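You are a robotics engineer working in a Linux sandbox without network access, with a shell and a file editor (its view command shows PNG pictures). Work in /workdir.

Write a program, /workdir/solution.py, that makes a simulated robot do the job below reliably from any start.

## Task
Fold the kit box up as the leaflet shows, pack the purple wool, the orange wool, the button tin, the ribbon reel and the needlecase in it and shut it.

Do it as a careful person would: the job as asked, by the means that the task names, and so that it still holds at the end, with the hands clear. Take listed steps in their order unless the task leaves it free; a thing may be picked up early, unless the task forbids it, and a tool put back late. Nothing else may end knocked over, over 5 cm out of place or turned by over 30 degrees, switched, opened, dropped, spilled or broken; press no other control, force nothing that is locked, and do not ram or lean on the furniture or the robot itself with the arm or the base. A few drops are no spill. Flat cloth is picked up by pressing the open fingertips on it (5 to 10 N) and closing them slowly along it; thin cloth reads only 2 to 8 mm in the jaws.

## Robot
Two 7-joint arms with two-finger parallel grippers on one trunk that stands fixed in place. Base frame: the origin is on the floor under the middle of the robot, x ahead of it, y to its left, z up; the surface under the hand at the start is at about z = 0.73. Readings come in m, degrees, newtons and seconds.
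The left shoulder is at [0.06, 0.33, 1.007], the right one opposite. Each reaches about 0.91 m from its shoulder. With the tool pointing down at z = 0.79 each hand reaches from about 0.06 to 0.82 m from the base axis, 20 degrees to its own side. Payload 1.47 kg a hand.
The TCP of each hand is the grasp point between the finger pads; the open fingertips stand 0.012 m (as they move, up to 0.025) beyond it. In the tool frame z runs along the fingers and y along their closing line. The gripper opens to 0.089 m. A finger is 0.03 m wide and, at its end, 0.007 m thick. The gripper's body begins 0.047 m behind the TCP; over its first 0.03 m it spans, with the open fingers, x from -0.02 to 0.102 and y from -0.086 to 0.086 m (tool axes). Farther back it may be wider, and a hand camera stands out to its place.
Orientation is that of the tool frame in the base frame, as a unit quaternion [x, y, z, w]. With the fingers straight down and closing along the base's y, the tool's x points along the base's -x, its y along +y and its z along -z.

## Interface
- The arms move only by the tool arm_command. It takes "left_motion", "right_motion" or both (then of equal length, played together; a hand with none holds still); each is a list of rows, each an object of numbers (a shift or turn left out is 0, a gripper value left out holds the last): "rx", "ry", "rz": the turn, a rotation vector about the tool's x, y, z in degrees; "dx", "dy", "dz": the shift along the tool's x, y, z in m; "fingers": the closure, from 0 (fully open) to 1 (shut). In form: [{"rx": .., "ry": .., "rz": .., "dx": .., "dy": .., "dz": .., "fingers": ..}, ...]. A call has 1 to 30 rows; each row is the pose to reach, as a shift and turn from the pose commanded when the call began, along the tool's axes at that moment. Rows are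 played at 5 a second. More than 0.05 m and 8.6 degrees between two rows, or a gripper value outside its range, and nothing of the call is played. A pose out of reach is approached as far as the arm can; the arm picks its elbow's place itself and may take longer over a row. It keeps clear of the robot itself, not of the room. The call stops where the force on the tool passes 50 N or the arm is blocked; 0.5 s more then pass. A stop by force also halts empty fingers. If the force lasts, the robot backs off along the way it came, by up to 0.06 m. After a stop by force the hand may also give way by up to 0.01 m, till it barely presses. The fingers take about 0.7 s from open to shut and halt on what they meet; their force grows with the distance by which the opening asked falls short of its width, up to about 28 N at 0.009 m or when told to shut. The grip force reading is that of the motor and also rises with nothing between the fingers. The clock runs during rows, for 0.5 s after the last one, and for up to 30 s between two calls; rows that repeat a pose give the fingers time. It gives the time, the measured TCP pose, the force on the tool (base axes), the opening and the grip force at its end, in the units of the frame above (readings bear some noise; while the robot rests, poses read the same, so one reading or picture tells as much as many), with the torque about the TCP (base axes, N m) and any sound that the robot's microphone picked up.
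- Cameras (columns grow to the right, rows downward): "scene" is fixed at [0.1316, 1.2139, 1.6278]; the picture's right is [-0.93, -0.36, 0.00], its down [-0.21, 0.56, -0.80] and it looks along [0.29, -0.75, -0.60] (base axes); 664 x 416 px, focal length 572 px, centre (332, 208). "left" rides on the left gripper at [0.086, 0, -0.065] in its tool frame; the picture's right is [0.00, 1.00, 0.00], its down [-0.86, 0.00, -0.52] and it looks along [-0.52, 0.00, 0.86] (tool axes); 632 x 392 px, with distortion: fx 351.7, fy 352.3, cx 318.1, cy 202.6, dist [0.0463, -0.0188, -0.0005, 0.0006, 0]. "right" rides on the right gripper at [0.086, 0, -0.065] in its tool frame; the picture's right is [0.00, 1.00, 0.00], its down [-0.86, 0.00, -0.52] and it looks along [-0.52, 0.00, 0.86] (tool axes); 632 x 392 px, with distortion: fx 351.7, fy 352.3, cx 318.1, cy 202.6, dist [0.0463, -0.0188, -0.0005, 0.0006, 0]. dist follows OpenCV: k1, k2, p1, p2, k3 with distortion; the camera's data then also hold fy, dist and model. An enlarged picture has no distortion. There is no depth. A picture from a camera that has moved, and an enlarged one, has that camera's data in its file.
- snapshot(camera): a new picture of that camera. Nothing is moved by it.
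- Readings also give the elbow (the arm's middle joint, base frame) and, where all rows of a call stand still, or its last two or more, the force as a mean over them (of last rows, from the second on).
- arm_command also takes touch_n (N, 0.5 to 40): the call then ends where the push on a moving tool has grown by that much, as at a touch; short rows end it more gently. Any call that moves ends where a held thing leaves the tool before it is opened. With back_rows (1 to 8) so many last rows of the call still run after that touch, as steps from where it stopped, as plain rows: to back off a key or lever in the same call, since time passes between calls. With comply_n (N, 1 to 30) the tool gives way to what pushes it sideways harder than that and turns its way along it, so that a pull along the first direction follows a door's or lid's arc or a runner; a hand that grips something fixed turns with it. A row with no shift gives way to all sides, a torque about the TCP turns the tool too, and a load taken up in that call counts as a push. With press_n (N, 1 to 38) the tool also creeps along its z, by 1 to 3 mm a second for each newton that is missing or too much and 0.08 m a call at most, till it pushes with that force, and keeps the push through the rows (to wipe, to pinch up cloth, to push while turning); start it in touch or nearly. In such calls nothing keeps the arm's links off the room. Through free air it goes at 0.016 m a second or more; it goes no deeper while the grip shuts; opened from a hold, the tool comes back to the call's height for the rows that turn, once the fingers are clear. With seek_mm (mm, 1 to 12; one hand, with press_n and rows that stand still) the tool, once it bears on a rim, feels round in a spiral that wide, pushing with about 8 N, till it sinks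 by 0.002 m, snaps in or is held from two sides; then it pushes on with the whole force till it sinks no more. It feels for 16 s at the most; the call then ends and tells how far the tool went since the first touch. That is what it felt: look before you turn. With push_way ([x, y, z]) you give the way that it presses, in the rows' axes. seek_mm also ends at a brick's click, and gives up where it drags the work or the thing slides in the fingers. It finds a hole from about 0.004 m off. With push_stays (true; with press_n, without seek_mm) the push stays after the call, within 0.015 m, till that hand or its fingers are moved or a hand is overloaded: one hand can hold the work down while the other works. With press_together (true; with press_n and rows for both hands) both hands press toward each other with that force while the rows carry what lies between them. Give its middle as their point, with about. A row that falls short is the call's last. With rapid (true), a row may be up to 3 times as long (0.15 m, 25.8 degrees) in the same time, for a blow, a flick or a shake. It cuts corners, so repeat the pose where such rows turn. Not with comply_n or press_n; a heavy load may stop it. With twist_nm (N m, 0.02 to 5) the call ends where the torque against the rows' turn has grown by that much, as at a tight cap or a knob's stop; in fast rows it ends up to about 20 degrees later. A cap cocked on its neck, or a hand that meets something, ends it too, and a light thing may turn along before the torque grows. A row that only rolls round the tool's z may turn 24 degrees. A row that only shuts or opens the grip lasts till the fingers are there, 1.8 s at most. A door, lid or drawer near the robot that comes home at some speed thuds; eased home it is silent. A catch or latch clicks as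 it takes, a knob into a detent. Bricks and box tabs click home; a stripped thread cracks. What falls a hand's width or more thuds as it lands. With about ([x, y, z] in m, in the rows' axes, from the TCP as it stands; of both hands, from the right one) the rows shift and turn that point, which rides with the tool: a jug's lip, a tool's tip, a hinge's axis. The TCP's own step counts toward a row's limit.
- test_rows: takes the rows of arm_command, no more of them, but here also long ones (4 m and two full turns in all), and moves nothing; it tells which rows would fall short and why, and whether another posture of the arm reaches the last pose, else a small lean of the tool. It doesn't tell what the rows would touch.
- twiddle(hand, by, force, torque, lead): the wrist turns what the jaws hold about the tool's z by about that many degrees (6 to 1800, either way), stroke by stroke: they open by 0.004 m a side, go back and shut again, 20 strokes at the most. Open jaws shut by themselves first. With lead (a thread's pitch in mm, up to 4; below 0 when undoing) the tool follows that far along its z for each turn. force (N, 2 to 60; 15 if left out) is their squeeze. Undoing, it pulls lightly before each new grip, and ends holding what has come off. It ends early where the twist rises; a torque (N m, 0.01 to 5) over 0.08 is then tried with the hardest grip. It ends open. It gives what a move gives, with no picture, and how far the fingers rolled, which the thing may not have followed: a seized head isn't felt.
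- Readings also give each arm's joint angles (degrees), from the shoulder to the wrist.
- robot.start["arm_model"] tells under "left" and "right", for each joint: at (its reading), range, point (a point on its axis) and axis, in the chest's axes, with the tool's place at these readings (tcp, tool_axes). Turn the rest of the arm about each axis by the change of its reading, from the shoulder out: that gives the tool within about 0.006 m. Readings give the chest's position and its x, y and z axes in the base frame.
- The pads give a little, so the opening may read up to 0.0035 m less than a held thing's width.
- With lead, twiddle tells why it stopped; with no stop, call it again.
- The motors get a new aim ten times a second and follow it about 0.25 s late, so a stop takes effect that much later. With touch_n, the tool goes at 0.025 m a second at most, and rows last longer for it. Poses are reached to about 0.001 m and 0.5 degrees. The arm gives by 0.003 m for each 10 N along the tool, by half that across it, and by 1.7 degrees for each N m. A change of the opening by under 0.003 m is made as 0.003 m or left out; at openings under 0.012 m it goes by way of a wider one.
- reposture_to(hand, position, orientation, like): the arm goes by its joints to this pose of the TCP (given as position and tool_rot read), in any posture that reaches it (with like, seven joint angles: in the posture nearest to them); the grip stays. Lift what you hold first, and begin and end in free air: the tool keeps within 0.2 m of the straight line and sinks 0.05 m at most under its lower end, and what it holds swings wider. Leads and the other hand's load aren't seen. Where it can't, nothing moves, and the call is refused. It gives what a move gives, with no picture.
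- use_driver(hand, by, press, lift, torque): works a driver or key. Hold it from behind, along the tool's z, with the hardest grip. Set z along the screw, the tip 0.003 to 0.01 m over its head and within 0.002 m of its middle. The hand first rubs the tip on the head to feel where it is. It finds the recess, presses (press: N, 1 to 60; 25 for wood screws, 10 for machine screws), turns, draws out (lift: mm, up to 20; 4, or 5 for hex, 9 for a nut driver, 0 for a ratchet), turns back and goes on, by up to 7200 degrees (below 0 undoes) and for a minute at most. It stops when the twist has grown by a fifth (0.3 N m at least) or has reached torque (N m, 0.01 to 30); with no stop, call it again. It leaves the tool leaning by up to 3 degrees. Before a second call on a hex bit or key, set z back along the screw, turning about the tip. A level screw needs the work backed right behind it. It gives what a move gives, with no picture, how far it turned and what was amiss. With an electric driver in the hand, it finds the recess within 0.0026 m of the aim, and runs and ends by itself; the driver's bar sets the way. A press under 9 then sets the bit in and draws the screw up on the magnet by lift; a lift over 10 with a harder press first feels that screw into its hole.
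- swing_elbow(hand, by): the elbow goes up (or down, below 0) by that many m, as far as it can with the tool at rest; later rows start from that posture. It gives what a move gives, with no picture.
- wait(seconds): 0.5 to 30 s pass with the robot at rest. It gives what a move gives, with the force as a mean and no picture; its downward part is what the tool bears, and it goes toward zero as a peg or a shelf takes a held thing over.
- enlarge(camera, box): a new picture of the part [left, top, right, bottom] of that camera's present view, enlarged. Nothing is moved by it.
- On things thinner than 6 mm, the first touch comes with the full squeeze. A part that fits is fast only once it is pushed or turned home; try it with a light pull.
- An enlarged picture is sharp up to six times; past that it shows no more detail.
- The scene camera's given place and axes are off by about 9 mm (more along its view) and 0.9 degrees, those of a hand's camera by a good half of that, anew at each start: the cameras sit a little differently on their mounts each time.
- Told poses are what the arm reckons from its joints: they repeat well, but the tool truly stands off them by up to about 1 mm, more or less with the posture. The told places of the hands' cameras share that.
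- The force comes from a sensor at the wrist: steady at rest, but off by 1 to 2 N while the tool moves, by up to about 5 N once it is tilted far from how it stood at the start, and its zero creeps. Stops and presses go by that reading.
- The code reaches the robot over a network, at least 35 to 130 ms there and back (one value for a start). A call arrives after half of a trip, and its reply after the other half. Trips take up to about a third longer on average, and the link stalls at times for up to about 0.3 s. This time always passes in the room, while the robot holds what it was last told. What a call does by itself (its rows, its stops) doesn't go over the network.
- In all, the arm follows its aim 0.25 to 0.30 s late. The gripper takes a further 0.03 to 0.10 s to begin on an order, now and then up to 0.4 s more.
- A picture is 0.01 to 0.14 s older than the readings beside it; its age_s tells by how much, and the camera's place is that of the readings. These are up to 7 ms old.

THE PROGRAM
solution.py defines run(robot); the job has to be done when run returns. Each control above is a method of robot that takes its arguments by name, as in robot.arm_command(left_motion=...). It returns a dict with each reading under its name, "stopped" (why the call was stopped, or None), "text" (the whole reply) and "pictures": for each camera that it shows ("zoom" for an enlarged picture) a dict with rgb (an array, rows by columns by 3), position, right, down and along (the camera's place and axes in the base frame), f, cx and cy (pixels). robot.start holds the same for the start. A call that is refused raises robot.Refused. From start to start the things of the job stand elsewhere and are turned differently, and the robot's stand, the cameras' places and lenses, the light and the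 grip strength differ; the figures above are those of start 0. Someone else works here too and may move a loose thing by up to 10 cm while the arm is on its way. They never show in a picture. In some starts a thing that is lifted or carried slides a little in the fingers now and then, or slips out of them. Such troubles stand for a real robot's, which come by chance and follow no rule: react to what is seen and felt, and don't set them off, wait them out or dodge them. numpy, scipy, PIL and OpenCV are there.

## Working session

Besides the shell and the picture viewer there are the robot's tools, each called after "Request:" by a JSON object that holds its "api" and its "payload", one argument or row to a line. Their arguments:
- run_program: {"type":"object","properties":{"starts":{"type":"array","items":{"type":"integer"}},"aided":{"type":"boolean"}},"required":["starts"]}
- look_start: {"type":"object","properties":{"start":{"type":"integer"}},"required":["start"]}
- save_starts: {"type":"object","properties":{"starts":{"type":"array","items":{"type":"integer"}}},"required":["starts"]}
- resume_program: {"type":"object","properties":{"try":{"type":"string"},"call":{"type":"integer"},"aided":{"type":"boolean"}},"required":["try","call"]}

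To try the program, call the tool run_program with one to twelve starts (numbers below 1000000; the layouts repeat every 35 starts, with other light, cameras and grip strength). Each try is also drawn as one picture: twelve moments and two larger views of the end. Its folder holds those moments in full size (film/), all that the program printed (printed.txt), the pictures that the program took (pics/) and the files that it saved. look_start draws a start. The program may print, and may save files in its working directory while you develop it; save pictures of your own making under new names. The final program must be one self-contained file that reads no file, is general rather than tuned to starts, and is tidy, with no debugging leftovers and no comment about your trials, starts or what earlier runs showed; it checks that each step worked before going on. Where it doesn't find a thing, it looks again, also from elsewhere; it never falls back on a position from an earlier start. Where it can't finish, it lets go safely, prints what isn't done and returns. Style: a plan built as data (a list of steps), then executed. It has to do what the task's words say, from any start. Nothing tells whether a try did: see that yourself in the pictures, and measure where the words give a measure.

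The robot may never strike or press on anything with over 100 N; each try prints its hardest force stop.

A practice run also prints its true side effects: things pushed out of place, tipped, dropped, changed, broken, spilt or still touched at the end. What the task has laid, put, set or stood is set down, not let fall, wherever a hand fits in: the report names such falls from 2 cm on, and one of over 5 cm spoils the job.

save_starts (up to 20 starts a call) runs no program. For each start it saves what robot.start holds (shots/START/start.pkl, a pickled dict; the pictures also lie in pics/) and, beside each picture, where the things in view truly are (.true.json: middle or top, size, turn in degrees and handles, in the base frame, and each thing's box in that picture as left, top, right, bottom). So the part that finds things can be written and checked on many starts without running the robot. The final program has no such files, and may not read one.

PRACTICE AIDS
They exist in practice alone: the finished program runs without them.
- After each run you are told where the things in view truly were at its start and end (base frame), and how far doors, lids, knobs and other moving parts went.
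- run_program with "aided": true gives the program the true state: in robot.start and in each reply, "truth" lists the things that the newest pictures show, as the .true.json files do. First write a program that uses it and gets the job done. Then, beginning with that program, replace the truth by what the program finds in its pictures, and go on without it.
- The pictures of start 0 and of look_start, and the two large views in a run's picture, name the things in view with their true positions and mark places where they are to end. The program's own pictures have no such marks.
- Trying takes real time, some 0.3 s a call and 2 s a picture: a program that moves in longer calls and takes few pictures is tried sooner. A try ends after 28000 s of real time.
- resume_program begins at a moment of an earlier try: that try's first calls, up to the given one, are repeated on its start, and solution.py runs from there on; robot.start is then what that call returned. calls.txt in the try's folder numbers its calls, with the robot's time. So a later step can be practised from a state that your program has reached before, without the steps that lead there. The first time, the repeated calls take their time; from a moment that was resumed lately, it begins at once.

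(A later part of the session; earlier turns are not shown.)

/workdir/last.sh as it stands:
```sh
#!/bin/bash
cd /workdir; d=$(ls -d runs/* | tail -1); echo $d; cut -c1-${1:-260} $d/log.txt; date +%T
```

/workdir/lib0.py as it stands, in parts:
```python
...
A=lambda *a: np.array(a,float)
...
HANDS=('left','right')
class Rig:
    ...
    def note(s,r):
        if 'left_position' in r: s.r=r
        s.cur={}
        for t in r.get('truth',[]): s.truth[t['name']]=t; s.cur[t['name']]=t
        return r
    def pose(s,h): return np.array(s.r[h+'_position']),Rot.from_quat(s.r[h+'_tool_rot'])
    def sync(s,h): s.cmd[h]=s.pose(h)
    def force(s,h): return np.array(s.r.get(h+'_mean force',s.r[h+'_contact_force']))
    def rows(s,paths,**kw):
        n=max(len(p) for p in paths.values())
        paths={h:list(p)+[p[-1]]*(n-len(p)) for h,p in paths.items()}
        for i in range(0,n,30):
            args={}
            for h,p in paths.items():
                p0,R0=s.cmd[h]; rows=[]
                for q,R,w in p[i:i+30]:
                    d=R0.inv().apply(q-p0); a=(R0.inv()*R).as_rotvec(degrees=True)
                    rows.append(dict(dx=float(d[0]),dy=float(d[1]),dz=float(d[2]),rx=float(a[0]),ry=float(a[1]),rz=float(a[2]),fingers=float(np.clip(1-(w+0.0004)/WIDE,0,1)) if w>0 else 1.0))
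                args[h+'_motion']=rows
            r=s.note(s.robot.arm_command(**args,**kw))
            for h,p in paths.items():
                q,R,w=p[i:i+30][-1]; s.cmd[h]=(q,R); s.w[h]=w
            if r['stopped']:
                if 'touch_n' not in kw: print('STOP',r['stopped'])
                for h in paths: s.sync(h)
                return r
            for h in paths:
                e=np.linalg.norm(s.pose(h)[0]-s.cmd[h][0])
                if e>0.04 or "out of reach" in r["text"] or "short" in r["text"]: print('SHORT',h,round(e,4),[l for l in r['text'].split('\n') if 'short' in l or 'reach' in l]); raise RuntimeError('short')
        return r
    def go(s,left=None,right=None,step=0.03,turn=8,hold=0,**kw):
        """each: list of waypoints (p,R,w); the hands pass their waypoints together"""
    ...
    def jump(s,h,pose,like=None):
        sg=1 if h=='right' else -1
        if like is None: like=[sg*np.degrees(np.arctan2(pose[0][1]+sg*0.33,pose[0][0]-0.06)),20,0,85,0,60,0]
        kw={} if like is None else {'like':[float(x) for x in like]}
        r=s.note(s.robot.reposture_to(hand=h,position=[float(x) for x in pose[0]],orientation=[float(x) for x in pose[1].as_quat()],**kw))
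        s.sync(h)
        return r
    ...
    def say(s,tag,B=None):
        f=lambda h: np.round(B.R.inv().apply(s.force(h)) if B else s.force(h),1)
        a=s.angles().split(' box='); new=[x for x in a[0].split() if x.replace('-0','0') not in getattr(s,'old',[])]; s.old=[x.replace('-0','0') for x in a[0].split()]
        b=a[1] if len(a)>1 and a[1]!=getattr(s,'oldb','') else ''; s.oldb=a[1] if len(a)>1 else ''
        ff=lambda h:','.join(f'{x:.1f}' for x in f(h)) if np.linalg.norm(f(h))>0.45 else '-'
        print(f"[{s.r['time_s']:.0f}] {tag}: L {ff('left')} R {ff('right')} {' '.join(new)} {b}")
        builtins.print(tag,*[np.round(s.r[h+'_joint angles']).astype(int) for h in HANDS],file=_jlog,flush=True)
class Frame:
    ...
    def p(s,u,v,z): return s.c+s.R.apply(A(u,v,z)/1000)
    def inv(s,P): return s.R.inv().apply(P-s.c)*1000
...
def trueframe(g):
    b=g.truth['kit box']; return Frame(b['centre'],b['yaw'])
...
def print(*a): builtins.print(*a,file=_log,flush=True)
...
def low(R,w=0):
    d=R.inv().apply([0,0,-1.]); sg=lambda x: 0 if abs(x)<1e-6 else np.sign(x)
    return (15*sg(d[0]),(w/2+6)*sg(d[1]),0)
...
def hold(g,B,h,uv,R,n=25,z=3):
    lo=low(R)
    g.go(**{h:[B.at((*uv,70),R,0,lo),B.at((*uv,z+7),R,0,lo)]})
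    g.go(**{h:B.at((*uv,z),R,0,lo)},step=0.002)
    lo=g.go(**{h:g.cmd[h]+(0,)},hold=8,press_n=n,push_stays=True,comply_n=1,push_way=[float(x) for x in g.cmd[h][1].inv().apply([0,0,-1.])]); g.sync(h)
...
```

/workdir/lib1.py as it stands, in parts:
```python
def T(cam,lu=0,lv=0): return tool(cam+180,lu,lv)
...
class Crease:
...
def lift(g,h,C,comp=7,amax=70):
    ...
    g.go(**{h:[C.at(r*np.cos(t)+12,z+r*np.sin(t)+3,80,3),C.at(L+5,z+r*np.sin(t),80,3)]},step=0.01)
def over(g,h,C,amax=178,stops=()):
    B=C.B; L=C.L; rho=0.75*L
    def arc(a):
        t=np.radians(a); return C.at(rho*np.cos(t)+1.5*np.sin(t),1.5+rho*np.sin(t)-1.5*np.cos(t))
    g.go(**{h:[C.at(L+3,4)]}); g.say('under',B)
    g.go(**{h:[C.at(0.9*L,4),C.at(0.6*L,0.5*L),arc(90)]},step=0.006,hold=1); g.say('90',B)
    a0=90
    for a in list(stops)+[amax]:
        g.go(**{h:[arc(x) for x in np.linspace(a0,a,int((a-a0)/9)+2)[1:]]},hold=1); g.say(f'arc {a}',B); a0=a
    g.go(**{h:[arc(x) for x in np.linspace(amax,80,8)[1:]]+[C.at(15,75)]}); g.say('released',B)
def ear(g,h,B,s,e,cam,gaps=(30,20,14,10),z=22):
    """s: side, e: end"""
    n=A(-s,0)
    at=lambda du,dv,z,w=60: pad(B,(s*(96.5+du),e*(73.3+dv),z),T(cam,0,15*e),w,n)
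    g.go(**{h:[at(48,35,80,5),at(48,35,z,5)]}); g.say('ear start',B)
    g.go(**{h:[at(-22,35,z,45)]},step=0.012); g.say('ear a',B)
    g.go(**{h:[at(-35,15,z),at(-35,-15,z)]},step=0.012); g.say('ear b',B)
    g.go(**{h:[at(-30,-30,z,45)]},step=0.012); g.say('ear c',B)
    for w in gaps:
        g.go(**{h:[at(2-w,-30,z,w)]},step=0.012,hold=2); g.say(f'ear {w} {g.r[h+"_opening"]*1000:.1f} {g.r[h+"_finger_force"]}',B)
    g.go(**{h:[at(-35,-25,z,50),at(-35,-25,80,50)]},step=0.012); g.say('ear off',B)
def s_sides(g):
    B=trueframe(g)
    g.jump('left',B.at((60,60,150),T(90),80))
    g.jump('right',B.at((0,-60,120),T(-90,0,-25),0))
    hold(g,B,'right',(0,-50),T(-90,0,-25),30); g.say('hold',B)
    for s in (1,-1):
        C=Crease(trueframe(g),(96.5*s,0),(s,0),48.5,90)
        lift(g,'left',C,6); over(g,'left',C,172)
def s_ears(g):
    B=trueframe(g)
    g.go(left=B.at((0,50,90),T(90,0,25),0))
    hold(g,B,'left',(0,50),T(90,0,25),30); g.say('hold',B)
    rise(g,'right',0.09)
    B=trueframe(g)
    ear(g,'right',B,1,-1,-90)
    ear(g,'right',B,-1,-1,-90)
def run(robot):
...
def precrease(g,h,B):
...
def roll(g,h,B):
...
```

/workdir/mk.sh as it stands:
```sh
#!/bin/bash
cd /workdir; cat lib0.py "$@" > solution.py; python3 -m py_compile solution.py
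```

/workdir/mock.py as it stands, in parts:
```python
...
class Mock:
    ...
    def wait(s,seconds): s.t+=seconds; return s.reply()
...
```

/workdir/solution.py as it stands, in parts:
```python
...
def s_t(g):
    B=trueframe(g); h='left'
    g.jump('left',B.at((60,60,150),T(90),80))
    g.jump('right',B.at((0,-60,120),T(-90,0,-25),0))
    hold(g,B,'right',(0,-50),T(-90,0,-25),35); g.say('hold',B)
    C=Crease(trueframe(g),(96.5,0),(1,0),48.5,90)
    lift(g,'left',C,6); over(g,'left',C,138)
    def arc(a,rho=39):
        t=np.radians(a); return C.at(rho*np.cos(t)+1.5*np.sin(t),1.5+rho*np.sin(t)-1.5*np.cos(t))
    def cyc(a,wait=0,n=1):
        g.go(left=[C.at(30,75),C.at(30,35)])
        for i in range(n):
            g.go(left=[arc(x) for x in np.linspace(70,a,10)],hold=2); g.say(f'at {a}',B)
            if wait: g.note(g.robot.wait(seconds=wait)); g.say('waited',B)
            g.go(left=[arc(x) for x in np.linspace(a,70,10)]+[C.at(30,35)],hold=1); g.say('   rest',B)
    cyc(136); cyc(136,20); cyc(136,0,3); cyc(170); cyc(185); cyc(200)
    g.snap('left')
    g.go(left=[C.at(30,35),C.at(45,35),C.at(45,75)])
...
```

Request:
{"api": "run_program", "payload": {
  "starts": [8],
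  "aided": true
}}

```text
start 8: the program ran to its end; ended at 115 s after 39 calls; force stops 0; side effects: kit box is still touched; picture: runs/030_start8/film.png
truly, at the start (base frame, m): kit box middle [0.447, 0.132, 0.731], turned 24.0 degrees; purple wool middle [0.614, -0.101, 0.739], turned 137.0 degrees; kit box inside top [0.446, 0.134, 0.733], turned 24.0 degrees; orange wool middle [0.764, -0.165, 0.739], turned -13.0 degrees; button tin middle [0.55, -0.238, 0.739], turned 137.0 degrees; ribbon reel middle [0.687, -0.264, 0.738], turned 145.0 degrees; needlecase middle [0.83, -0.079, 0.738], turned 155.0 degrees; kit box front wall middle [0.488, 0.039, 0.731], turned to -0.0 degrees (shut 90.0, open 0.0); kit box wall top middle [0.499, 0.014, 0.731], turned to -0.0 degrees (shut 90.0, open 0.0); kit box left side middle [0.336, 0.083, 0.731], turned to 0.0 degrees (shut 90.0, open 0.0); kit box back wall middle [0.406, 0.225, 0.731], turned to -0.0 degrees (shut 90.0, open 0.0); kit box right side middle [0.558, 0.181, 0.731], turned to 0.0 degrees (shut 90.0, open 0.0); kit box inner wall middle [0.51, -0.011, 0.731], turned to -0.0 degrees (shut 90.0, open 0.0); kit box left front ear middle [0.377, -0.01, 0.731], turned to -0.0 degrees (shut 90.0, open 0.0); kit box right front ear middle [0.599, 0.087, 0.731], turned to -0.0 degrees (shut 90.0, open 0.0); kit box left back ear middle [0.296, 0.176, 0.731], turned to 0.0 degrees (shut 90.0, open 0.0)
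truly, at the end (base frame, m): kit box middle [0.447, 0.133, 0.731], turned 24.0 degrees; kit box inside top [0.447, 0.134, 0.733], turned 24.0 degrees; button tin middle [0.55, -0.238, 0.739], turned 137.0 degrees; ribbon reel middle [0.687, -0.264, 0.738], turned 145.0 degrees; needlecase middle [0.83, -0.079, 0.738], turned 155.0 degrees; kit box front wall middle [0.488, 0.04, 0.732], turned to 0.1 degrees (shut 90.0, open 0.0); kit box right side middle [0.535, 0.171, 0.756], turned to 92.5 degrees (shut 90.0, open 0.0); kit box wall top middle [0.5, 0.015, 0.732], turned to -0.0 degrees (shut 90.0, open 0.0); kit box inner wall middle [0.511, -0.011, 0.732], turned to -0.0 degrees (shut 90.0, open 0.0); kit box right front ear middle [0.59, 0.091, 0.757], turned to -39.3 degrees (shut 90.0, open 0.0); kit box right back ear middle [0.512, 0.265, 0.757], turned to -39.3 degrees (shut 90.0, open 0.0); kit box left side middle [0.337, 0.083, 0.732], turned to 0.1 degrees (shut 90.0, open 0.0); kit box left front ear middle [0.378, -0.01, 0.732], turned to 0.0 degrees (shut 90.0, open 0.0); kit box back wall middle [0.406, 0.225, 0.732], turned to 0.1 degrees (shut 90.0, open 0.0); kit box left back ear middle [0.296, 0.176, 0.732], turned to 0.1 degrees (shut 90.0, open 0.0); kit box right lid wing middle [0.467, 0.361, 0.732], turned to 0.0 degrees (shut 90.0, open 0.0)
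truly, parts that move: kit box front wall turns from 90 (shut) to 0 (open) degrees: -0 at the start, -0 to 0.1 on the way, 0.1 at the end; kit box wall top turns from 90 (shut) to 0 (open) degrees: -0 at the start, -0 to -0 on the way, -0 at the end; kit box left side turns from 90 (shut) to 0 (open) degrees: 0 at the start, 0 to 0.1 on the way, 0.1 at the end; kit box back wall turns from 90 (shut) to 0 (open) degrees: -0 at the start, -0 to 0.1 on the way, 0.1 at the end; kit box right side turns from 90 (shut) to 0 (open) degrees: 0 at the start, 0 to 160.7 on the way, 92.5 at the end; kit box inner wall turns from 90 (shut) to 0 (open) degrees: -0 at the start, -0 to -0 on the way, -0 at the end; kit box left front ear turns from 90 (shut) to 0 (open) degrees: -0 at the start, -0 to -0 on the way, 0 at the end; kit box right front ear turns from 90 (shut) to 0 (open) degrees: -0 at the start, -77.4 to -0 on the way, -39.3 at the end
```

```bash
cd /workdir; ./last.sh | grep -v left_
```

```text
runs/030_start8
== s_t
[16] hold: L - R -4.2,-0.3,27.9 BW=0 FW=0 IW=-0 LFE=0 LS=0 RBE=0 RFE=0 RS=0 WT=-0 [0.448, 0.133, 0.731] 24.0 tilt 0
table 0.4
[21] edge: L 8.9,0.2,0.3 R -2.3,0.9,35.6 RS=1 
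[25] lifted: L 7.4,1.5,6.6 R -2.4,0.8,35.4 RS=63 
[28] under: L - R -2.7,1.0,36.1 RS=29 
[31] 90: L 3.1,0.9,-1.8 R -2.5,1.0,35.6 RS=89 
[33] arc 138: L 2.0,0.6,3.1 R -2.3,1.0,35.4 RS=132 
[36] released: L -0.4,-0.2,0.1 R -2.7,0.8,35.8 RS=67 
[40] at 136: L 2.6,0.0,2.8 R -2.7,1.0,35.6 RS=132 
[43]    rest: L - R -2.4,1.0,35.5 RS=72 
[47] at 136: L 2.5,0.1,2.7 R -2.6,1.0,35.6 RS=132 
[68] waited: L 2.5,0.1,2.7 R -2.6,0.9,35.6 RS=133 
[71]    rest: L - R -2.3,1.0,35.5 RS=79 
[75] at 136: L 1.8,0.5,2.9 R -2.4,0.9,35.6 RS=132 
[78]    rest: L - R -2.0,1.1,35.1 RS=79 
[81] at 136: L 2.0,1.2,2.9 R -2.5,0.9,35.5 RS=133 
[84]    rest: L - R -2.2,0.9,35.6 RS=79 
[87] at 136: L 1.7,0.4,3.1 R -2.4,0.9,35.5 RS=132 
[90]    rest: L - R -2.2,1.1,35.4 RS=79 
[94] at 170: L 13.4,0.3,17.3 R -6.2,0.3,36.2 RBE=-19 RFE=-19 RS=144 
[98]    rest: L - R -2.3,0.9,35.5 RBE=-7 RFE=-7 RS=82 
[102] at 185: L 16.5,0.3,20.3 R -5.4,0.3,36.1 RBE=-57 RFE=-57 RS=155 
[105]    rest: L - R -2.8,0.8,35.6 RBE=-33 RFE=-33 RS=88 
[110] at 200: L 15.3,1.6,22.5 R -4.1,-0.0,35.7 RBE=-77 RFE=-77 RS=161 
STOP stopped in row 4 (left hand): the held thing left the tool; the commanded pose is now the measured one
[112]    rest: L 5.2,-1.0,1.8 R -6.8,0.1,37.2 RBE=-64 RFE=-64 RS=155 [0.447, 0.133, 0.731] 24.0 tilt 0
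11:36:49
```

```bash
cd /workdir; python3 - <<'E'
s=open('lib1.py').read()
i=s.index('def ear('); j=s.index('def s_sides')
s=s[:i]+'''def ear(g,h,B,s,e,deep=31,dwell=0):
    """s: side, e: end"""
    def at(u,dv,z=14,lu=0):
        R=T(0,s*lu,30*e); sg=np.sign(R.apply([0,1,0])[1]*-e)
        return B.at((s*u,e*(73.3+dv),z),R,0,(0,sg*7,0))
    g.go(**{h:[at(140,45,85,8),at(140,45,14,8)]}); g.say('ear start',B)
    g.go(**{h:[at(100,45,14,8),at(77,34,14,8)]},step=0.012); g.say('ear a',B)
    g.go(**{h:[at(58,15,14,2),at(53,-3,14,-3),at(53,-deep,14,-8)]},step=0.012,hold=1+dwell); g.say('ear c',B)
    g.go(**{h:[at(53,-3,14,-3),at(53,27),at(53,27,85)]},step=0.015); g.say('ear off',B)
'''+s[j:]
s=s.replace("def over(g,h,C,amax=178,stops=()):","def over(g,h,C,amax=178,stops=(),dwell=5):")
s=s.replace("""    g.go(**{h:[arc(x) for x in np.linspace(amax,80,8)[1:]]+[C.at(15,75)]})""","""    g.note(g.robot.wait(seconds=dwell)); g.say('dwelt',B)
    g.go(**{h:[arc(x) for x in np.linspace(amax,80,8)[1:]]+[C.at(15,40),C.at(15,75)]})""")
s=s.replace("ear(g,'right',B,1,-1,-90)\n    ear(g,'right',B,-1,-1,-90)","g.jump('right',B.at((120,-130,110),T(0,8,-30),0))\n    ear(g,'right',B,1,-1)\n    ear(g,'right',B,-1,-1)")
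s=s.replace("T(-90,0,-25),30)","T(-90,0,-25),35)").replace("over(g,'left',C,172)","over(g,'left',C,175)")
open('lib1.py','w').write(s)
s=open('lib0.py').read()
s=s.replace("""            if r['stopped']:
""","""            if r['stopped'] and 'left the tool' in r['stopped']:
                print('STOP',r['stopped'][:50]); k=i+int(r['stopped'].split('row ')[1].split()[0])-1
                for h in paths: s.sync(h)
                return s.rows({h:p[max(k,i+1):] or p[-1:] for h,p in paths.items()},**kw)
            if r['stopped']:
                if 'force' in r['stopped'] and 'touch_n' not in kw: print(r['stopped']); raise RuntimeError('force')
""")
open('lib0.py','w').write(s)
E
cat > e1.py <<'E'
def s_front(g):
    B=trueframe(g)
    C=Crease(B,(0,-76.5),(0,-1),102,0)
    lift(g,'right',C,4.5,70); g.say('front rest',B)
def s_roll(g):
    precrease(g,'right',trueframe(g))
    roll(g,'right',trueframe(g))
STAGES=[s_sides,s_ears,s_front,s_roll]; FROM=0
E
./mk.sh lib1.py e1.py; python3 mock.py 0.45 0.135 23 'ear off' 'ear st' front sq
```

```text
ear start              t=  76 gap    7 | l reach 454 j7  13 low  31 | r reach 644 j7  38 low  31
ear off                t=  83 gap   72 | l reach 304 j4  33 low  31 | r reach 623 j2  54 low  36
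ear start              t=  86 gap  145 | l reach 304 j4  33 low  31 | r reach 463 j4  36 low  37
ear off                t=  93 gap   72 | l reach 304 j4  33 low  31 | r reach 467 j4  42 low  36
front rest             t= 105 gap   47 | l reach 304 j4  33 low  31 | r reach 504 j4  66 low  52
squeeze 0.0 0          t= 133 gap    9 | l reach 304 j4  33 low  31 | r reach 526 j4  71 low  41
end                    t= 135 gap   56 | l reach 304 j4  33 low  31 | r reach 512 j4  79 low  78
```

```bash
cd /workdir; cat >> lib1.py <<'E'
HOME=Frame((0.40,0.08),8)
def s_drag(g):
    B=trueframe(g); C=HOME
    R={'left':T(90,0,20),'right':T(-90,0,-20)}; v={'left':100,'right':-100}
    at=lambda F,h,z: F.at((0,v[h],z),R[h],0,low(R[h]))
    for h in HANDS: g.jump(h,at(B,h,100))
    g.go(**{h:at(B,h,10) for h in HANDS})
    g.go(**{h:at(B,h,-2) for h in HANDS},step=0.003); g.say('press',B)
    n=int(max(np.linalg.norm(C.c-B.c)/0.015,abs(C.yaw-B.yaw)/4))+1
    Fs=[Frame(B.c+(C.c-B.c)*t,B.yaw+(C.yaw-B.yaw)*t) for t in np.linspace(0,1,n+1)[1:]]
    g.go(**{h:[at(F,h,-2) for F in Fs] for h in HANDS},hold=1); g.say('dragged',C)
    g.go(**{h:[at(C,h,6),at(C,h,60)] for h in HANDS},step=0.02); g.say('up',C)
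E
python3 - <<'E'
s=open('/workdir/lib1.py').read()
s=s.replace("""    g.jump('left',B.at((60,60,150),T(90),80))
    g.jump('right',B.at((0,-60,120),T(-90,0,-25),0))
    hold(g,B,'right',(0,-50)""","""    g.go(left=B.at((100,30,100),T(90),80),right=B.at((0,-50,70),T(-90,0,-25),0))
    hold(g,B,'right',(0,-50)""")
open('/workdir/lib1.py','w').write(s)
E
sed -i 's/STAGES=\[s_sides/STAGES=[s_drag,s_sides/' e1.py
./mk.sh lib1.py e1.py; python3 mock.py 0.40 0.08 8 up 'ear off' 'ear st' front sq
```

```text
up                     t=  11 gap  143 | l reach 276 j4  25 low  35 | r reach 416 j7  38 low  35
ear start              t=  82 gap    7 | l reach 448 j7  19 low  31 | r reach 510 j4  47 low  31
ear off                t=  89 gap   72 | l reach 297 j4  32 low  31 | r reach 491 j4  54 low  36
ear start              t=  92 gap  145 | l reach 297 j4  32 low  31 | r reach 344 j4  16 low  37
ear off                t=  99 gap   72 | l reach 297 j4  32 low  31 | r reach 367 j4  24 low  36
front rest             t= 111 gap   47 | l reach 297 j4  32 low  31 | r reach 411 j4  39 low  52
squeeze 0.0 0          t= 139 gap    9 | l reach 297 j4  32 low  31 | r reach 448 j4  41 low  41
end                    t= 141 gap   56 | l reach 297 j4  32 low  31 | r reach 423 j4  56 low  78
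```

Request:
{"api": "run_program", "payload": {
  "starts": [8],
  "aided": true
}}

```text
start 8: the program ran to its end; ended at 149 s after 69 calls; force stops 0; side effects: kit box is still touched; picture: runs/031_start8/film.png
truly, at the start (base frame, m): kit box middle [0.447, 0.132, 0.731], turned 24.0 degrees; purple wool middle [0.614, -0.101, 0.739], turned 137.0 degrees; kit box inside top [0.446, 0.134, 0.733], turned 24.0 degrees; orange wool middle [0.764, -0.165, 0.739], turned -13.0 degrees; button tin middle [0.55, -0.238, 0.739], turned 137.0 degrees; ribbon reel middle [0.687, -0.264, 0.738], turned 145.0 degrees; needlecase middle [0.83, -0.079, 0.738], turned 155.0 degrees; kit box front wall middle [0.488, 0.039, 0.731], turned to -0.0 degrees (shut 90.0, open 0.0); kit box wall top middle [0.499, 0.014, 0.731], turned to -0.0 degrees (shut 90.0, open 0.0); kit box left side middle [0.336, 0.083, 0.731], turned to 0.0 degrees (shut 90.0, open 0.0); kit box back wall middle [0.406, 0.225, 0.731], turned to -0.0 degrees (shut 90.0, open 0.0); kit box right side middle [0.558, 0.181, 0.731], turned to 0.0 degrees (shut 90.0, open 0.0); kit box inner wall middle [0.51, -0.011, 0.731], turned to -0.0 degrees (shut 90.0, open 0.0); kit box left front ear middle [0.377, -0.01, 0.731], turned to -0.0 degrees (shut 90.0, open 0.0); kit box right front ear middle [0.599, 0.087, 0.731], turned to -0.0 degrees (shut 90.0, open 0.0); kit box left back ear middle [0.296, 0.176, 0.731], turned to 0.0 degrees (shut 90.0, open 0.0)
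truly, at the end (base frame, m): kit box middle [0.422, 0.1, 0.731], turned 14.0 degrees; purple wool middle [0.614, -0.101, 0.739], turned 137.0 degrees; kit box inside top [0.421, 0.101, 0.733], turned 14.0 degrees; orange wool middle [0.764, -0.165, 0.739], turned -13.0 degrees; button tin middle [0.55, -0.238, 0.739], turned 137.0 degrees; ribbon reel middle [0.687, -0.264, 0.738], turned 145.0 degrees; needlecase middle [0.83, -0.079, 0.738], turned 155.0 degrees; kit box back wall middle [0.397, 0.198, 0.732], turned to 0.3 degrees (shut 90.0, open 0.0); kit box right side middle [0.519, 0.124, 0.756], turned to 81.9 degrees (shut 90.0, open 0.0); kit box left side middle [0.326, 0.076, 0.756], turned to 83.6 degrees (shut 90.0, open 0.0); kit box right back ear middle [0.502, 0.223, 0.755], turned to -15.5 degrees (shut 90.0, open 0.0); kit box right front ear middle [0.513, 0.037, 0.76], turned to 70.3 degrees (shut 90.0, open 0.0); kit box left back ear middle [0.286, 0.163, 0.754], turned to -40.5 degrees (shut 90.0, open 0.0); kit box left front ear middle [0.372, -0.001, 0.759], turned to 63.8 degrees (shut 90.0, open 0.0); kit box front wall middle [0.447, 0.002, 0.732], turned to 1.9 degrees (shut 90.0, open 0.0); kit box wall top middle [0.453, -0.025, 0.733], turned to -1.4 degrees (shut 90.0, open 0.0)
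truly, parts that move: kit box front wall turns from 90 (shut) to 0 (open) degrees: -0 at the start, -0 to 1.9 on the way, 1.9 at the end; kit box wall top turns from 90 (shut) to 0 (open) degrees: -0 at the start, -1.5 to 0.3 on the way, -1.4 at the end; kit box left side turns from 90 (shut) to 0 (open) degrees: 0 at the start, 0 to 159.7 on the way, 83.6 at the end; kit box back wall turns from 90 (shut) to 0 (open) degrees: -0 at the start, -0 to 0.4 on the way, 0.3 at the end; kit box right side turns from 90 (shut) to 0 (open) degrees: 0 at the start, 0 to 148.8 on the way, 81.9 at the end; kit box inner wall turns from 90 (shut) to 0 (open) degrees: -0 at the start, -1.2 to -0 on the way, -1.1 at the end; kit box left front ear turns from 90 (shut) to 0 (open) degrees: -0 at the start, -74.6 to 125.9 on the way, 63.8 at the end; kit box right front ear turns from 90 (shut) to 0 (open) degrees: -0 at the start, -35.9 to 134.8 on the way, 70.3 at the end
```

```bash
cd /workdir; ./last.sh 170| grep -v left_; python3 mont.py -1 3 500 last6
```

```text
runs/031_start8
== s_drag
[13] press: L -3.1,0.8,10.9 R -4.4,-0.9,9.2 BW=0 FW=-0 IW=0 LBE=0 LFE=-0 L=0 RBE=0 RFE=-0 WT=0 [0.447, 0.132, 0.731] 24.0 tilt 0
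[14] dragged: L 0.7,4.2,10.0 R 3.5,1.0,8.1 LS=0 [0.423, 0.097, 0.731] 17.0 tilt 0
[16] up: L - R -  [0.422, 0.096, 0.732] 16.0 tilt 0
== s_sides
[22] hold: L - R -4.1,-0.6,27.8 RFE=0 RS=0 [0.422, 0.096, 0.731] 16.0 tilt 0
table 0.0
[27] edge: L 9.9,-2.2,-0.6 R -2.2,0.6,35.0 RS=2 
[32] lifted: L 6.9,-0.3,6.2 R -2.3,0.8,34.8 RS=66 
[34] under: L 0.0,0.1,0.6 R -2.6,1.0,35.3 RS=30 
[38] 90: L 2.8,-0.5,-1.8 R -2.6,0.8,35.1 RS=89 
[41] arc 175: L 12.9,1.0,16.7 R -5.1,0.4,35.8 RBE=-24 RFE=-24 RS=145 
[47] dwelt: L 12.5,0.8,15.8 R -5.2,0.4,35.8 RBE=-36 RFE=-36 RS=149 
[49] released: L - R -3.0,0.3,35.5 RBE=-16 RFE=-16 RS=86 
table 0.8
[55] edge: L -8.9,0.3,5.0 R -2.5,0.8,34.6 LBE=0 
[60] lifted: L -11.1,4.0,12.7 R -0.5,1.1,33.4 LS=62 [0.423, 0.097, 0.731] 16.0 tilt 0
[62] under: L -0.1,-0.2,0.5 R -1.1,0.8,33.8 LS=28 
[66] 90: L -2.7,-0.3,-1.8 R -1.1,0.8,33.9 LS=87 
[69] arc 175: L -19.9,5.4,23.0 R 4.7,2.3,34.3 LBE=-53 LFE=-53 LS=154 [0.423, 0.096, 0.731] 16.0 tilt 0
[74] dwelt: L -16.7,4.4,17.9 R 4.9,2.1,34.0 LBE=-74 LFE=-75 LS=160 [0.424, 0.096, 0.731] 16.0 tilt 0
[77] released: L - R -0.8,-0.4,35.8 LBE=-41 LFE=-41 LS=93 
== s_ears
[84] hold: L -2.7,0.4,26.6 R -0.2,-0.0,34.9 RBE=-16 
rise err [ -6.3  -3.8 -21.2]
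[89] ear start: L 0.8,-1.2,27.8 R -  
[91] ear a: L -2.5,-0.4,32.9 R - RFE=46 
[94] ear c: L 0.6,-0.9,28.2 R -1.1,-0.2,0.3 LBE=-40 RFE=135 RS=82 
[97] ear off: L -2.4,-1.0,32.8 R - RFE=70 
[100] ear start: L 0.6,-0.9,28.0 R - LFE=-40 
[102] ear a: L -0.8,5.4,31.6 R 1.1,-2.7,0.4 FW=0 LFE=40 LS=86 [0.422, 0.101, 0.731] 14.0 tilt 0
[105] ear c: L -0.5,5.4,30.9 R - LFE=126 LS=87 RFE=70 
[108] ear off: L -0.5,5.2,30.9 R -0.4,0.2,-0.1 LBE=-40 LFE=64 LS=86 
== s_front
table 0.6
[112] edge: L -0.4,5.1,30.6 R -2.8,-6.9,3.7 RFE=70 
[117] lifted: L -0.4,5.0,30.8 R - FW=2 LBE=-40 LS=84 WT=-2 [0.422, 0.1, 0.731] 14.0 tilt 0
[120] front rest: L -0.4,5.1,30.5 R -0.4,0.1,0.2 IW=-1 
== s_roll
[122] under: L -0.1,4.9,30.5 R -  
[126] 90: L -0.3,4.9,30.7 R - LBE=-40 WT=-1 
[128] pre 45: L 0.1,4.9,30.3 R -0.7,-0.8,0.4  
[129] pre 75: L 1.4,9.5,32.0 R -3.5,-10.7,14.6  
[132] pre off: L -0.4,5.4,31.0 R -0.4,0.2,0.1 IW=-1 
[134] roll start: L -0.6,5.2,31.5 R -0.6,0.2,0.0 LBE=-40 
[137] roll 70: L -0.2,5.0,30.9 R -0.5,0.0,-0.1 RFE=70 
[139] roll 90 49.6/49.5 0.2: L -0.1,4.9,30.7 R -  
[140] roll 110 44.8/44.2 0.0: L -0.2,4.8,30.8 R -  
[142] roll 130 35.9/36.4 0.0: L -0.1,4.8,30.6 R -  
[144] roll 150 27.4/26.4 0.0: L -0.2,4.7,30.6 R -  
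[145] roll 165 18.1/17.7 0.0: L -0.1,4.7,30.4 R -  
[147] squeeze 0.0 22.7: L -0.1,4.6,30.6 R -  
[]
[149] roll off: L -0.0,4.5,30.3 R - LBE=-40 
11:43:45
/workdir/runs/031_start8 5
```

View /workdir/pics/m.png

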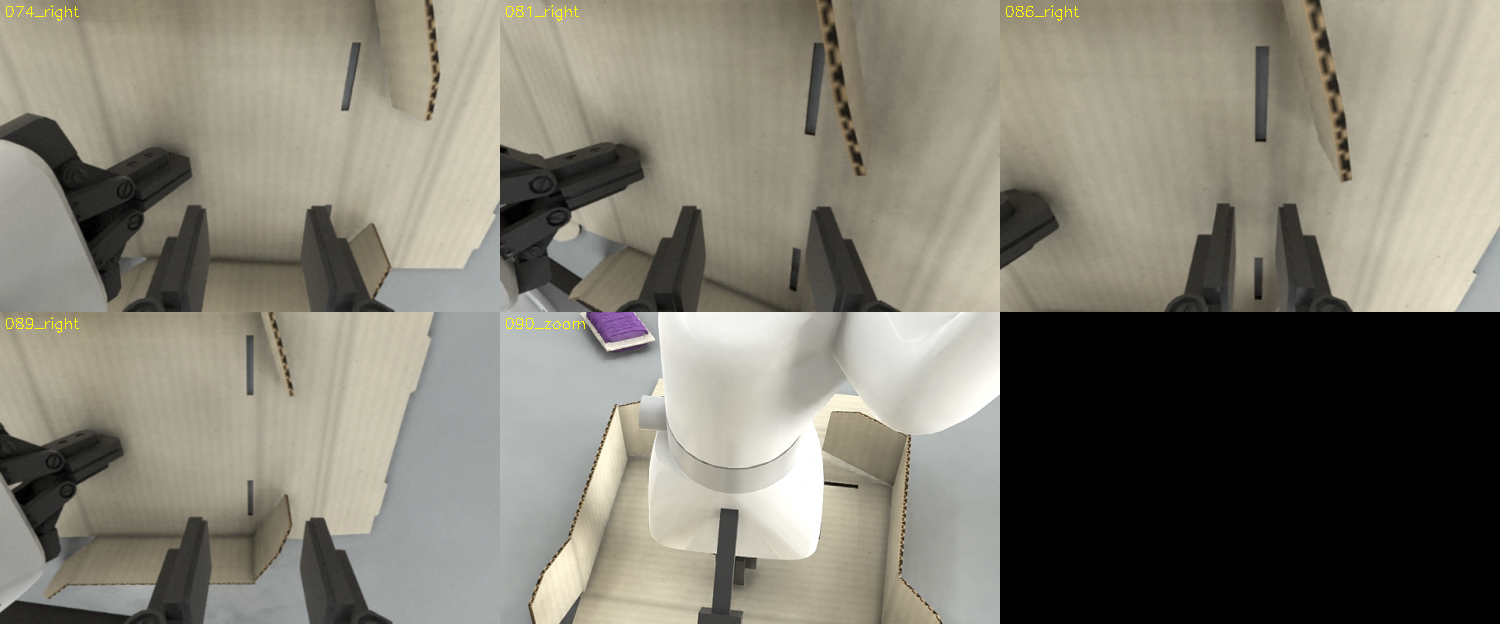

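```bash
cd /workdir; python3 - <<'E'
s=open('/workdir/lib1.py').read()
s=s.replace("/0.015,abs(C.yaw-B.yaw)/4","/0.005,abs(C.yaw-B.yaw)/1.5")
open('/workdir/lib1.py','w').write(s)
E
cat > e1.py <<'E'
def trial(g,h,C,name,F,lean,dz,speed,top,table):
    B=C.B; L=C.L; n3=A(*C.n,0)
    f=lambda: (lambda x:(x@n3,x[2]))(B.R.inv().apply(g.force(h)-f0))
    at=lambda r,z: C.at(r,z,80,lean)
    g.go(**{h:[at(L+4,8),at(L+4,5)]},hold=2,step=0.02); f0=g.force(h)
    z=table-dz; r=L-F/1.5
    g.go(**{h:[at(L+3,z),at(r,z)]},step=0.003,hold=2); a=f()
    r+=(a[0]-F)/1.5
    g.go(**{h:at(r,z)},hold=2); b=f(); out=[]
    for lo,hi in ((0,top/2),(top/2,top)):
        g.go(**{h:[at(r*np.cos(t),z+r*np.sin(t)) for t in np.linspace(lo,hi,int((hi-lo)/speed)+2)[1:]/L]},hold=2)
        out+=[*f(),g.cur.get(name,{}).get('now',-99)]
    print(name[8:],'F',F,'lean',lean,'dz',dz,'v',speed,'|',np.round(a,1),np.round(b,1),'r',round(L-r,1),'|',np.round(out,1))
    g.go(**{h:[at(r*np.cos(t),z+r*np.sin(t)) for t in np.linspace(top,4,3)[1:]/L]+[at(L+4,z+5)]})
def table(g,h,C):
    L=C.L
    g.go(**{h:[C.at(L+7,70,80,3),C.at(L+7,7,80,3)]})
    goal=C.at(L+7,-5,80,3)
    g.go(**{h:goal},touch_n=2,step=0.003)
    z=-5+(g.pose(h)[0][2]-goal[0][2])*1000; print('table',round(z,1)); return z
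def s_t(g):
    B=trueframe(g)
    g.go(left=B.at((0,50,90),T(90,0,25),0))
    hold(g,B,'left',(0,50),T(90,0,25),35); g.say('hold',B)
    C=Crease(trueframe(g),(0,-76.5),(0,-1),102,0)
    g.jump('right',C.at(110,80,80,3)); t=table(g,'right',C)
    for F,lean,dz,v in ((7,3,1.5,3.4),(7,3,1.5,1.5),(5,3,1.5,1.5),(3.5,3,1.5,1.5),(7,3,0,1.5),(7,3,-1,1.5),(7,3,3,1.5),(7,7,1.5,1.5),(10,3,1.5,3.4)):
        trial(g,'right',C,'kit box front wall',F,lean,dz,v,26,t)
    g.say('end',B)
STAGES=[s_drag,s_t]; FROM=0
E
./mk.sh lib1.py e1.py; python3 mock.py 0.40 0.08 8 xx
```

```text
end                    t= 123 gap   82 | l reach 297 j4  25 low  31 | r reach 416 j7  38 low  35
```

Request:
{"api": "run_program", "payload": {
  "starts": [8],
  "aided": true
}}

```text
start 8: the program ran to its end; ended at 128 s after 67 calls; force stops 0; side effects: kit box is still touched; picture: runs/032_start8/film.png
truly, at the start (base frame, m): kit box middle [0.447, 0.132, 0.731], turned 24.0 degrees; purple wool middle [0.614, -0.101, 0.739], turned 137.0 degrees; kit box inside top [0.446, 0.134, 0.733], turned 24.0 degrees; orange wool middle [0.764, -0.165, 0.739], turned -13.0 degrees; button tin middle [0.55, -0.238, 0.739], turned 137.0 degrees; ribbon reel middle [0.687, -0.264, 0.738], turned 145.0 degrees; needlecase middle [0.83, -0.079, 0.738], turned 155.0 degrees; kit box front wall middle [0.488, 0.039, 0.731], turned to -0.0 degrees (shut 90.0, open 0.0); kit box wall top middle [0.499, 0.014, 0.731], turned to -0.0 degrees (shut 90.0, open 0.0); kit box left side middle [0.336, 0.083, 0.731], turned to 0.0 degrees (shut 90.0, open 0.0); kit box back wall middle [0.406, 0.225, 0.731], turned to -0.0 degrees (shut 90.0, open 0.0); kit box right side middle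 [0.558, 0.181, 0.731], turned to 0.0 degrees (shut 90.0, open 0.0); kit box inner wall middle [0.51, -0.011, 0.731], turned to -0.0 degrees (shut 90.0, open 0.0); kit box left front ear middle [0.377, -0.01, 0.731], turned to -0.0 degrees (shut 90.0, open 0.0); kit box right front ear middle [0.599, 0.087, 0.731], turned to -0.0 degrees (shut 90.0, open 0.0); kit box left back ear middle [0.296, 0.176, 0.731], turned to 0.0 degrees (shut 90.0, open 0.0)
truly, at the end (base frame, m): kit box middle [0.419, 0.094, 0.731], turned 15.0 degrees; purple wool middle [0.614, -0.101, 0.739], turned 137.0 degrees; kit box inside top [0.419, 0.096, 0.733], turned 15.0 degrees; orange wool middle [0.764, -0.165, 0.739], turned -13.0 degrees; button tin middle [0.55, -0.238, 0.739], turned 137.0 degrees; ribbon reel middle [0.687, -0.264, 0.738], turned 145.0 degrees; needlecase middle [0.83, -0.079, 0.738], turned 155.0 degrees; kit box inner wall middle [0.46, -0.057, 0.734], turned to 1.3 degrees (shut 90.0, open 0.0); kit box wall top middle [0.453, -0.031, 0.732], turned to 1.2 degrees (shut 90.0, open 0.0); kit box front wall middle [0.445, -0.004, 0.732], turned to 0.9 degrees (shut 90.0, open 0.0); kit box back wall middle [0.393, 0.192, 0.731], turned to 0.2 degrees (shut 90.0, open 0.0); kit box right front ear middle [0.563, 0.026, 0.732], turned to 0.0 degrees (shut 90.0, open 0.0); kit box left front ear middle [0.329, -0.036, 0.732], turned to -0.0 degrees (shut 90.0, open 0.0); kit box left side middle [0.302, 0.063, 0.732], turned to 0.2 degrees (shut 90.0, open 0.0); kit box right side middle [0.536, 0.125, 0.732], turned to 0.2 degrees (shut 90.0, open 0.0); kit box left back ear middle [0.276, 0.16, 0.732], turned to 0.2 degrees (shut 90.0, open 0.0)
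truly, parts that move: kit box front wall turns from 90 (shut) to 0 (open) degrees: -0 at the start, -0 to 9.8 on the way, 0.9 at the end; kit box wall top turns from 90 (shut) to 0 (open) degrees: -0 at the start, -0 to 7.1 on the way, 1.2 at the end; kit box left side turns from 90 (shut) to 0 (open) degrees: 0 at the start, 0 to 0.2 on the way, 0.2 at the end; kit box back wall turns from 90 (shut) to 0 (open) degrees: -0 at the start, -0 to 0.2 on the way, 0.2 at the end; kit box right side turns from 90 (shut) to 0 (open) degrees: 0 at the start, 0 to 0.2 on the way, 0.2 at the end; kit box inner wall turns from 90 (shut) to 0 (open) degrees: -0 at the start, -0 to 6.4 on the way, 1.3 at the end; kit box left front ear turns from 90 (shut) to 0 (open) degrees: -0 at the start, -0 to -0 on the way, -0 at the end; kit box right front ear turns from 90 (shut) to 0 (open) degrees: -0 at the start, -0 to -0 on the way, 0 at the end
```

```bash
cd /workdir; ./last.sh 170| grep -v left_
```

```text
runs/032_start8
== s_drag
[13] press: L -3.1,0.8,10.9 R -4.4,-0.9,9.2 BW=0 FW=-0 IW=0 LBE=0 LFE=-0 L=0 RBE=0 RFE=-0 WT=0 [0.447, 0.132, 0.731] 24.0 tilt 0
[16] dragged: L 1.7,3.0,9.8 R 2.7,0.6,7.2 LS=0 [0.42, 0.094, 0.731] 15.0 tilt 0
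[18] up: L - R -  [0.419, 0.093, 0.732] 15.0 tilt 0
== s_t
[24] hold: L -3.3,0.8,29.5 R - RS=0 [0.42, 0.093, 0.731] 15.0 tilt 0
table 0.3
front wall F 7 lean 3 dz 1.5 v 3.4 | [4.8 4.2] [6.3 3. ] r 6.2 | [6.3 0.1 3.5 6.8 0.7 7.2]
front wall F 7 lean 3 dz 1.5 v 1.5 | [4.3 3.5] [6.1 2.6] r 6.5 | [6.  0.1 4.9 6.2 0.5 8.6]
front wall F 5 lean 3 dz 1.5 v 1.5 | [2.8 4.1] [5.  2.4] r 4.8 | [ 4.1 -0.3  5.6  3.8 -0.3  9.8]
front wall F 3.5 lean 3 dz 1.5 v 1.5 | [2.6 4.1] [3.3 2.7] r 3.0 | [ 2.8 -0.3  5.5  2.6 -0.6  9.8]
front wall F 7 lean 3 dz 0 v 1.5 | [5.1 0.2] [6.1 0.8] r 5.9 | [ 5.9 -0.1  5.6  5.5  0.1  9.5]
front wall F 7 lean 3 dz -1 v 1.5 | [4.5 0. ] [6.7 0.1] r 6.3 | [ 6.  -0.   5.8  5.7  0.1  9.4]
front wall F 7 lean 3 dz 3 v 1.5 | [4.  6.1] [6.1 4.8] r 6.7 | [ 5.8 -0.1  4.7  5.8 -0.   8.4]
front wall F 7 lean 7 dz 1.5 v 1.5 | [3.9 3.7] [6.2 4.4] r 6.7 | [ 6.1 -0.   5.   5.6  0.2  8.9]
front wall F 10 lean 3 dz 1.5 v 3.4 | [6.5 2.4] [9.4 3.1] r 9.0 | [8.9 0.5 4.7 7.9 0.6 7.8]
[128] end: L -0.6,0.8,35.5 R -0.4,0.4,0.1 FW=1 IW=1 RFE=0 WT=1 [0.419, 0.094, 0.731] 15.0 tilt 0
11:49:52
```

```bash
cd /workdir; cat > e1.py <<'E'
def s_t(g):
    B=trueframe(g); h='left'
    g.go(left=B.at((0,170,60),T(180-24),0))
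    for name,R,w in (('vert',T(180-24),0),('open',T(180-24),80),('tilt',T(180-24,20,0),0)):
        B=trueframe(g); lo=low(R,w) if name=='tilt' else (0,0,0)
        g.go(left=[B.at((0,30,30),R,w,lo),B.at((0,30,8),R,w,lo)]); g.go(left=B.at((0,30,0),R,w,lo),step=0.003,hold=1)
        for k in (1,2,3):
            g.go(left=B.at((0,30-k*12,0),R,w,lo),step=0.004); print(name,k*12,np.round(B.R.inv().apply(g.force(h)),1),np.round(B.inv(trueframe(g).c),1))
        g.go(left=B.at((0,-6,20),R,w,lo),step=0.01)
    B=trueframe(g)
    g.go(left=B.at((0,170,60),T(180-24),0))
    g.jump('right',B.at((0,-60,120),T(-90,0,-25),0))
    hold(g,B,'right',(0,-50),T(-90,0,-25),35); g.say('hold',B)
    for name,R,w in (('vert',T(180-24),0),('open',T(180-24),80),('tilt',T(180-24,20,0),0)):
        lo=low(R,w) if name=='tilt' else (0,0,0)
        g.go(left=[B.at((0,170,30),R,w,lo),B.at((0,170,8),R,w,lo)]); g.go(left=B.at((0,170,0),R,w,lo),step=0.003,hold=1)
        for k in (1,2):
            g.go(left=B.at((0,170+k*15,0),R,w,lo),step=0.004); print(name,np.round(B.R.inv().apply(g.force(h)),1))
        g.go(left=B.at((0,200,20),R,w,lo),step=0.01)
STAGES=[s_t]; FROM=0
E
./mk.sh lib1.py e1.py; python3 mock.py 0.447 0.132 24 xx
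```

```text
end                    t=  55 gap  117 | l reach 420 j7   0 low  52 ERR 49 | r reach 486 j7  38 low  31
```

Request:
{"api": "run_program", "payload": {
  "starts": [8],
  "aided": true
}}

```text
start 8: the program ran to its end; ended at 60 s after 42 calls; force stops 0; side effects: kit box is still touched; picture: runs/033_start8/film.png
truly, at the start (base frame, m): kit box middle [0.447, 0.132, 0.731], turned 24.0 degrees; purple wool middle [0.614, -0.101, 0.739], turned 137.0 degrees; kit box inside top [0.446, 0.134, 0.733], turned 24.0 degrees; orange wool middle [0.764, -0.165, 0.739], turned -13.0 degrees; button tin middle [0.55, -0.238, 0.739], turned 137.0 degrees; ribbon reel middle [0.687, -0.264, 0.738], turned 145.0 degrees; needlecase middle [0.83, -0.079, 0.738], turned 155.0 degrees; kit box front wall middle [0.488, 0.039, 0.731], turned to -0.0 degrees (shut 90.0, open 0.0); kit box wall top middle [0.499, 0.014, 0.731], turned to -0.0 degrees (shut 90.0, open 0.0); kit box left side middle [0.336, 0.083, 0.731], turned to 0.0 degrees (shut 90.0, open 0.0); kit box back wall middle [0.406, 0.225, 0.731], turned to -0.0 degrees (shut 90.0, open 0.0); kit box right side middle [0.558, 0.181, 0.731], turned to 0.0 degrees (shut 90.0, open 0.0); kit box inner wall middle [0.51, -0.011, 0.731], turned to -0.0 degrees (shut 90.0, open 0.0); kit box left front ear middle [0.377, -0.01, 0.731], turned to -0.0 degrees (shut 90.0, open 0.0); kit box right front ear middle [0.599, 0.087, 0.731], turned to -0.0 degrees (shut 90.0, open 0.0); kit box left back ear middle [0.296, 0.176, 0.731], turned to 0.0 degrees (shut 90.0, open 0.0)
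truly, at the end (base frame, m): kit box middle [0.481, 0.07, 0.731], turned 24.0 degrees; purple wool middle [0.614, -0.102, 0.739], turned 136.0 degrees; kit box inside top [0.481, 0.071, 0.733], turned 24.0 degrees; button tin middle [0.55, -0.238, 0.739], turned 137.0 degrees; ribbon reel middle [0.687, -0.264, 0.738], turned 145.0 degrees; needlecase middle [0.83, -0.079, 0.738], turned 155.0 degrees; kit box lid middle [0.401, 0.25, 0.731], turned to -0.0 degrees (shut 90.0, open 0.0); kit box front wall middle [0.523, -0.023, 0.732], turned to 0.1 degrees (shut 90.0, open 0.0); kit box wall top middle [0.534, -0.048, 0.732], turned to 0.0 degrees (shut 90.0, open 0.0); kit box lid flap middle [0.363, 0.334, 0.732], turned to 0.0 degrees (shut 90.0, open 0.0); kit box back wall middle [0.44, 0.162, 0.731], turned to 0.0 degrees (shut 90.0, open 0.0); kit box inner wall middle [0.545, -0.073, 0.732], turned to 0.0 degrees (shut 90.0, open 0.0); kit box left lid wing middle [0.298, 0.208, 0.732], turned to 0.0 degrees (shut 90.0, open 0.0); kit box right lid wing middle [0.501, 0.298, 0.732], turned to 0.1 degrees (shut 90.0, open 0.0); kit box right side middle [0.592, 0.119, 0.732], turned to 0.1 degrees (shut 90.0, open 0.0); kit box left side middle [0.371, 0.021, 0.732], turned to 0.1 degrees (shut 90.0, open 0.0)
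truly, parts that move: kit box front wall turns from 90 (shut) to 0 (open) degrees: -0 at the start, -0 to 0.1 on the way, 0.1 at the end; kit box wall top turns from 90 (shut) to 0 (open) degrees: -0 at the start, -0 to -0 on the way, 0 at the end; kit box left side turns from 90 (shut) to 0 (open) degrees: 0 at the start, 0 to 0.1 on the way, 0.1 at the end; kit box back wall turns from 90 (shut) to 0 (open) degrees: -0 at the start, -0 to -0 on the way, 0 at the end; kit box right side turns from 90 (shut) to 0 (open) degrees: 0 at the start, 0 to 0.1 on the way, 0.1 at the end; kit box inner wall turns from 90 (shut) to 0 (open) degrees: -0 at the start, -0 to -0 on the way, 0 at the end; kit box left front ear turns from 90 (shut) to 0 (open) degrees: -0 at the start, -0 to -0 on the way, 0 at the end; kit box right front ear turns from 90 (shut) to 0 (open) degrees: -0 at the start, -0 to -0 on the way, 0 at the end
```

```bash
cd /workdir; ./last.sh 170| grep -v left_
```

```text
runs/033_start8
== s_t
vert 12 [0.4 3.6 8.1] [ 0.8 -8.   0. ]
vert 24 [-0.2  3.6  8.4] [  1.2 -17.    0. ]
vert 36 [-0.5  3.7  8.1] [  0.7 -25.5   0. ]
open 12 [-0.9  2.8  7.4] [ 1.2 -7.1  0. ]
open 24 [0.3 2.7 5.1] [  2.4 -14.2   0. ]
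open 36 [-1.   3.3  8.1] [  3.2 -22.2   0. ]
STOP stopped in row 2 (left hand): the held thing left 
tilt 12 [0.1 2.9 6.1] [ 0.8 -8.   0. ]
tilt 24 [0.4 3.  6.2] [  0.7 -15.6   0. ]
tilt 36 [0.8 2.5 5.8] [  0.6 -23.3   0. ]
[38] hold: L - R -4.3,0.0,27.3 BW=0 FW=0 IW=0 LFE=0 LS=0 L=-0 RFE=0 RS=0 WT=0 [0.481, 0.07, 0.731] 24.0 tilt 0
vert [ 0.1 -2.3  4.6]
vert [ 0.1 -2.7  4.4]
STOP stopped in row 4 (left hand): the held thing left 
open [-1.9 -1.3  6.8]
STOP stopped in row 3 (left hand): the held thing left 
open [ 0.6 -2.9  4.7]
tilt [ 0.3 -3.1  5.5]
tilt [ 0.3 -3.3  5.4]
11:53:16
```

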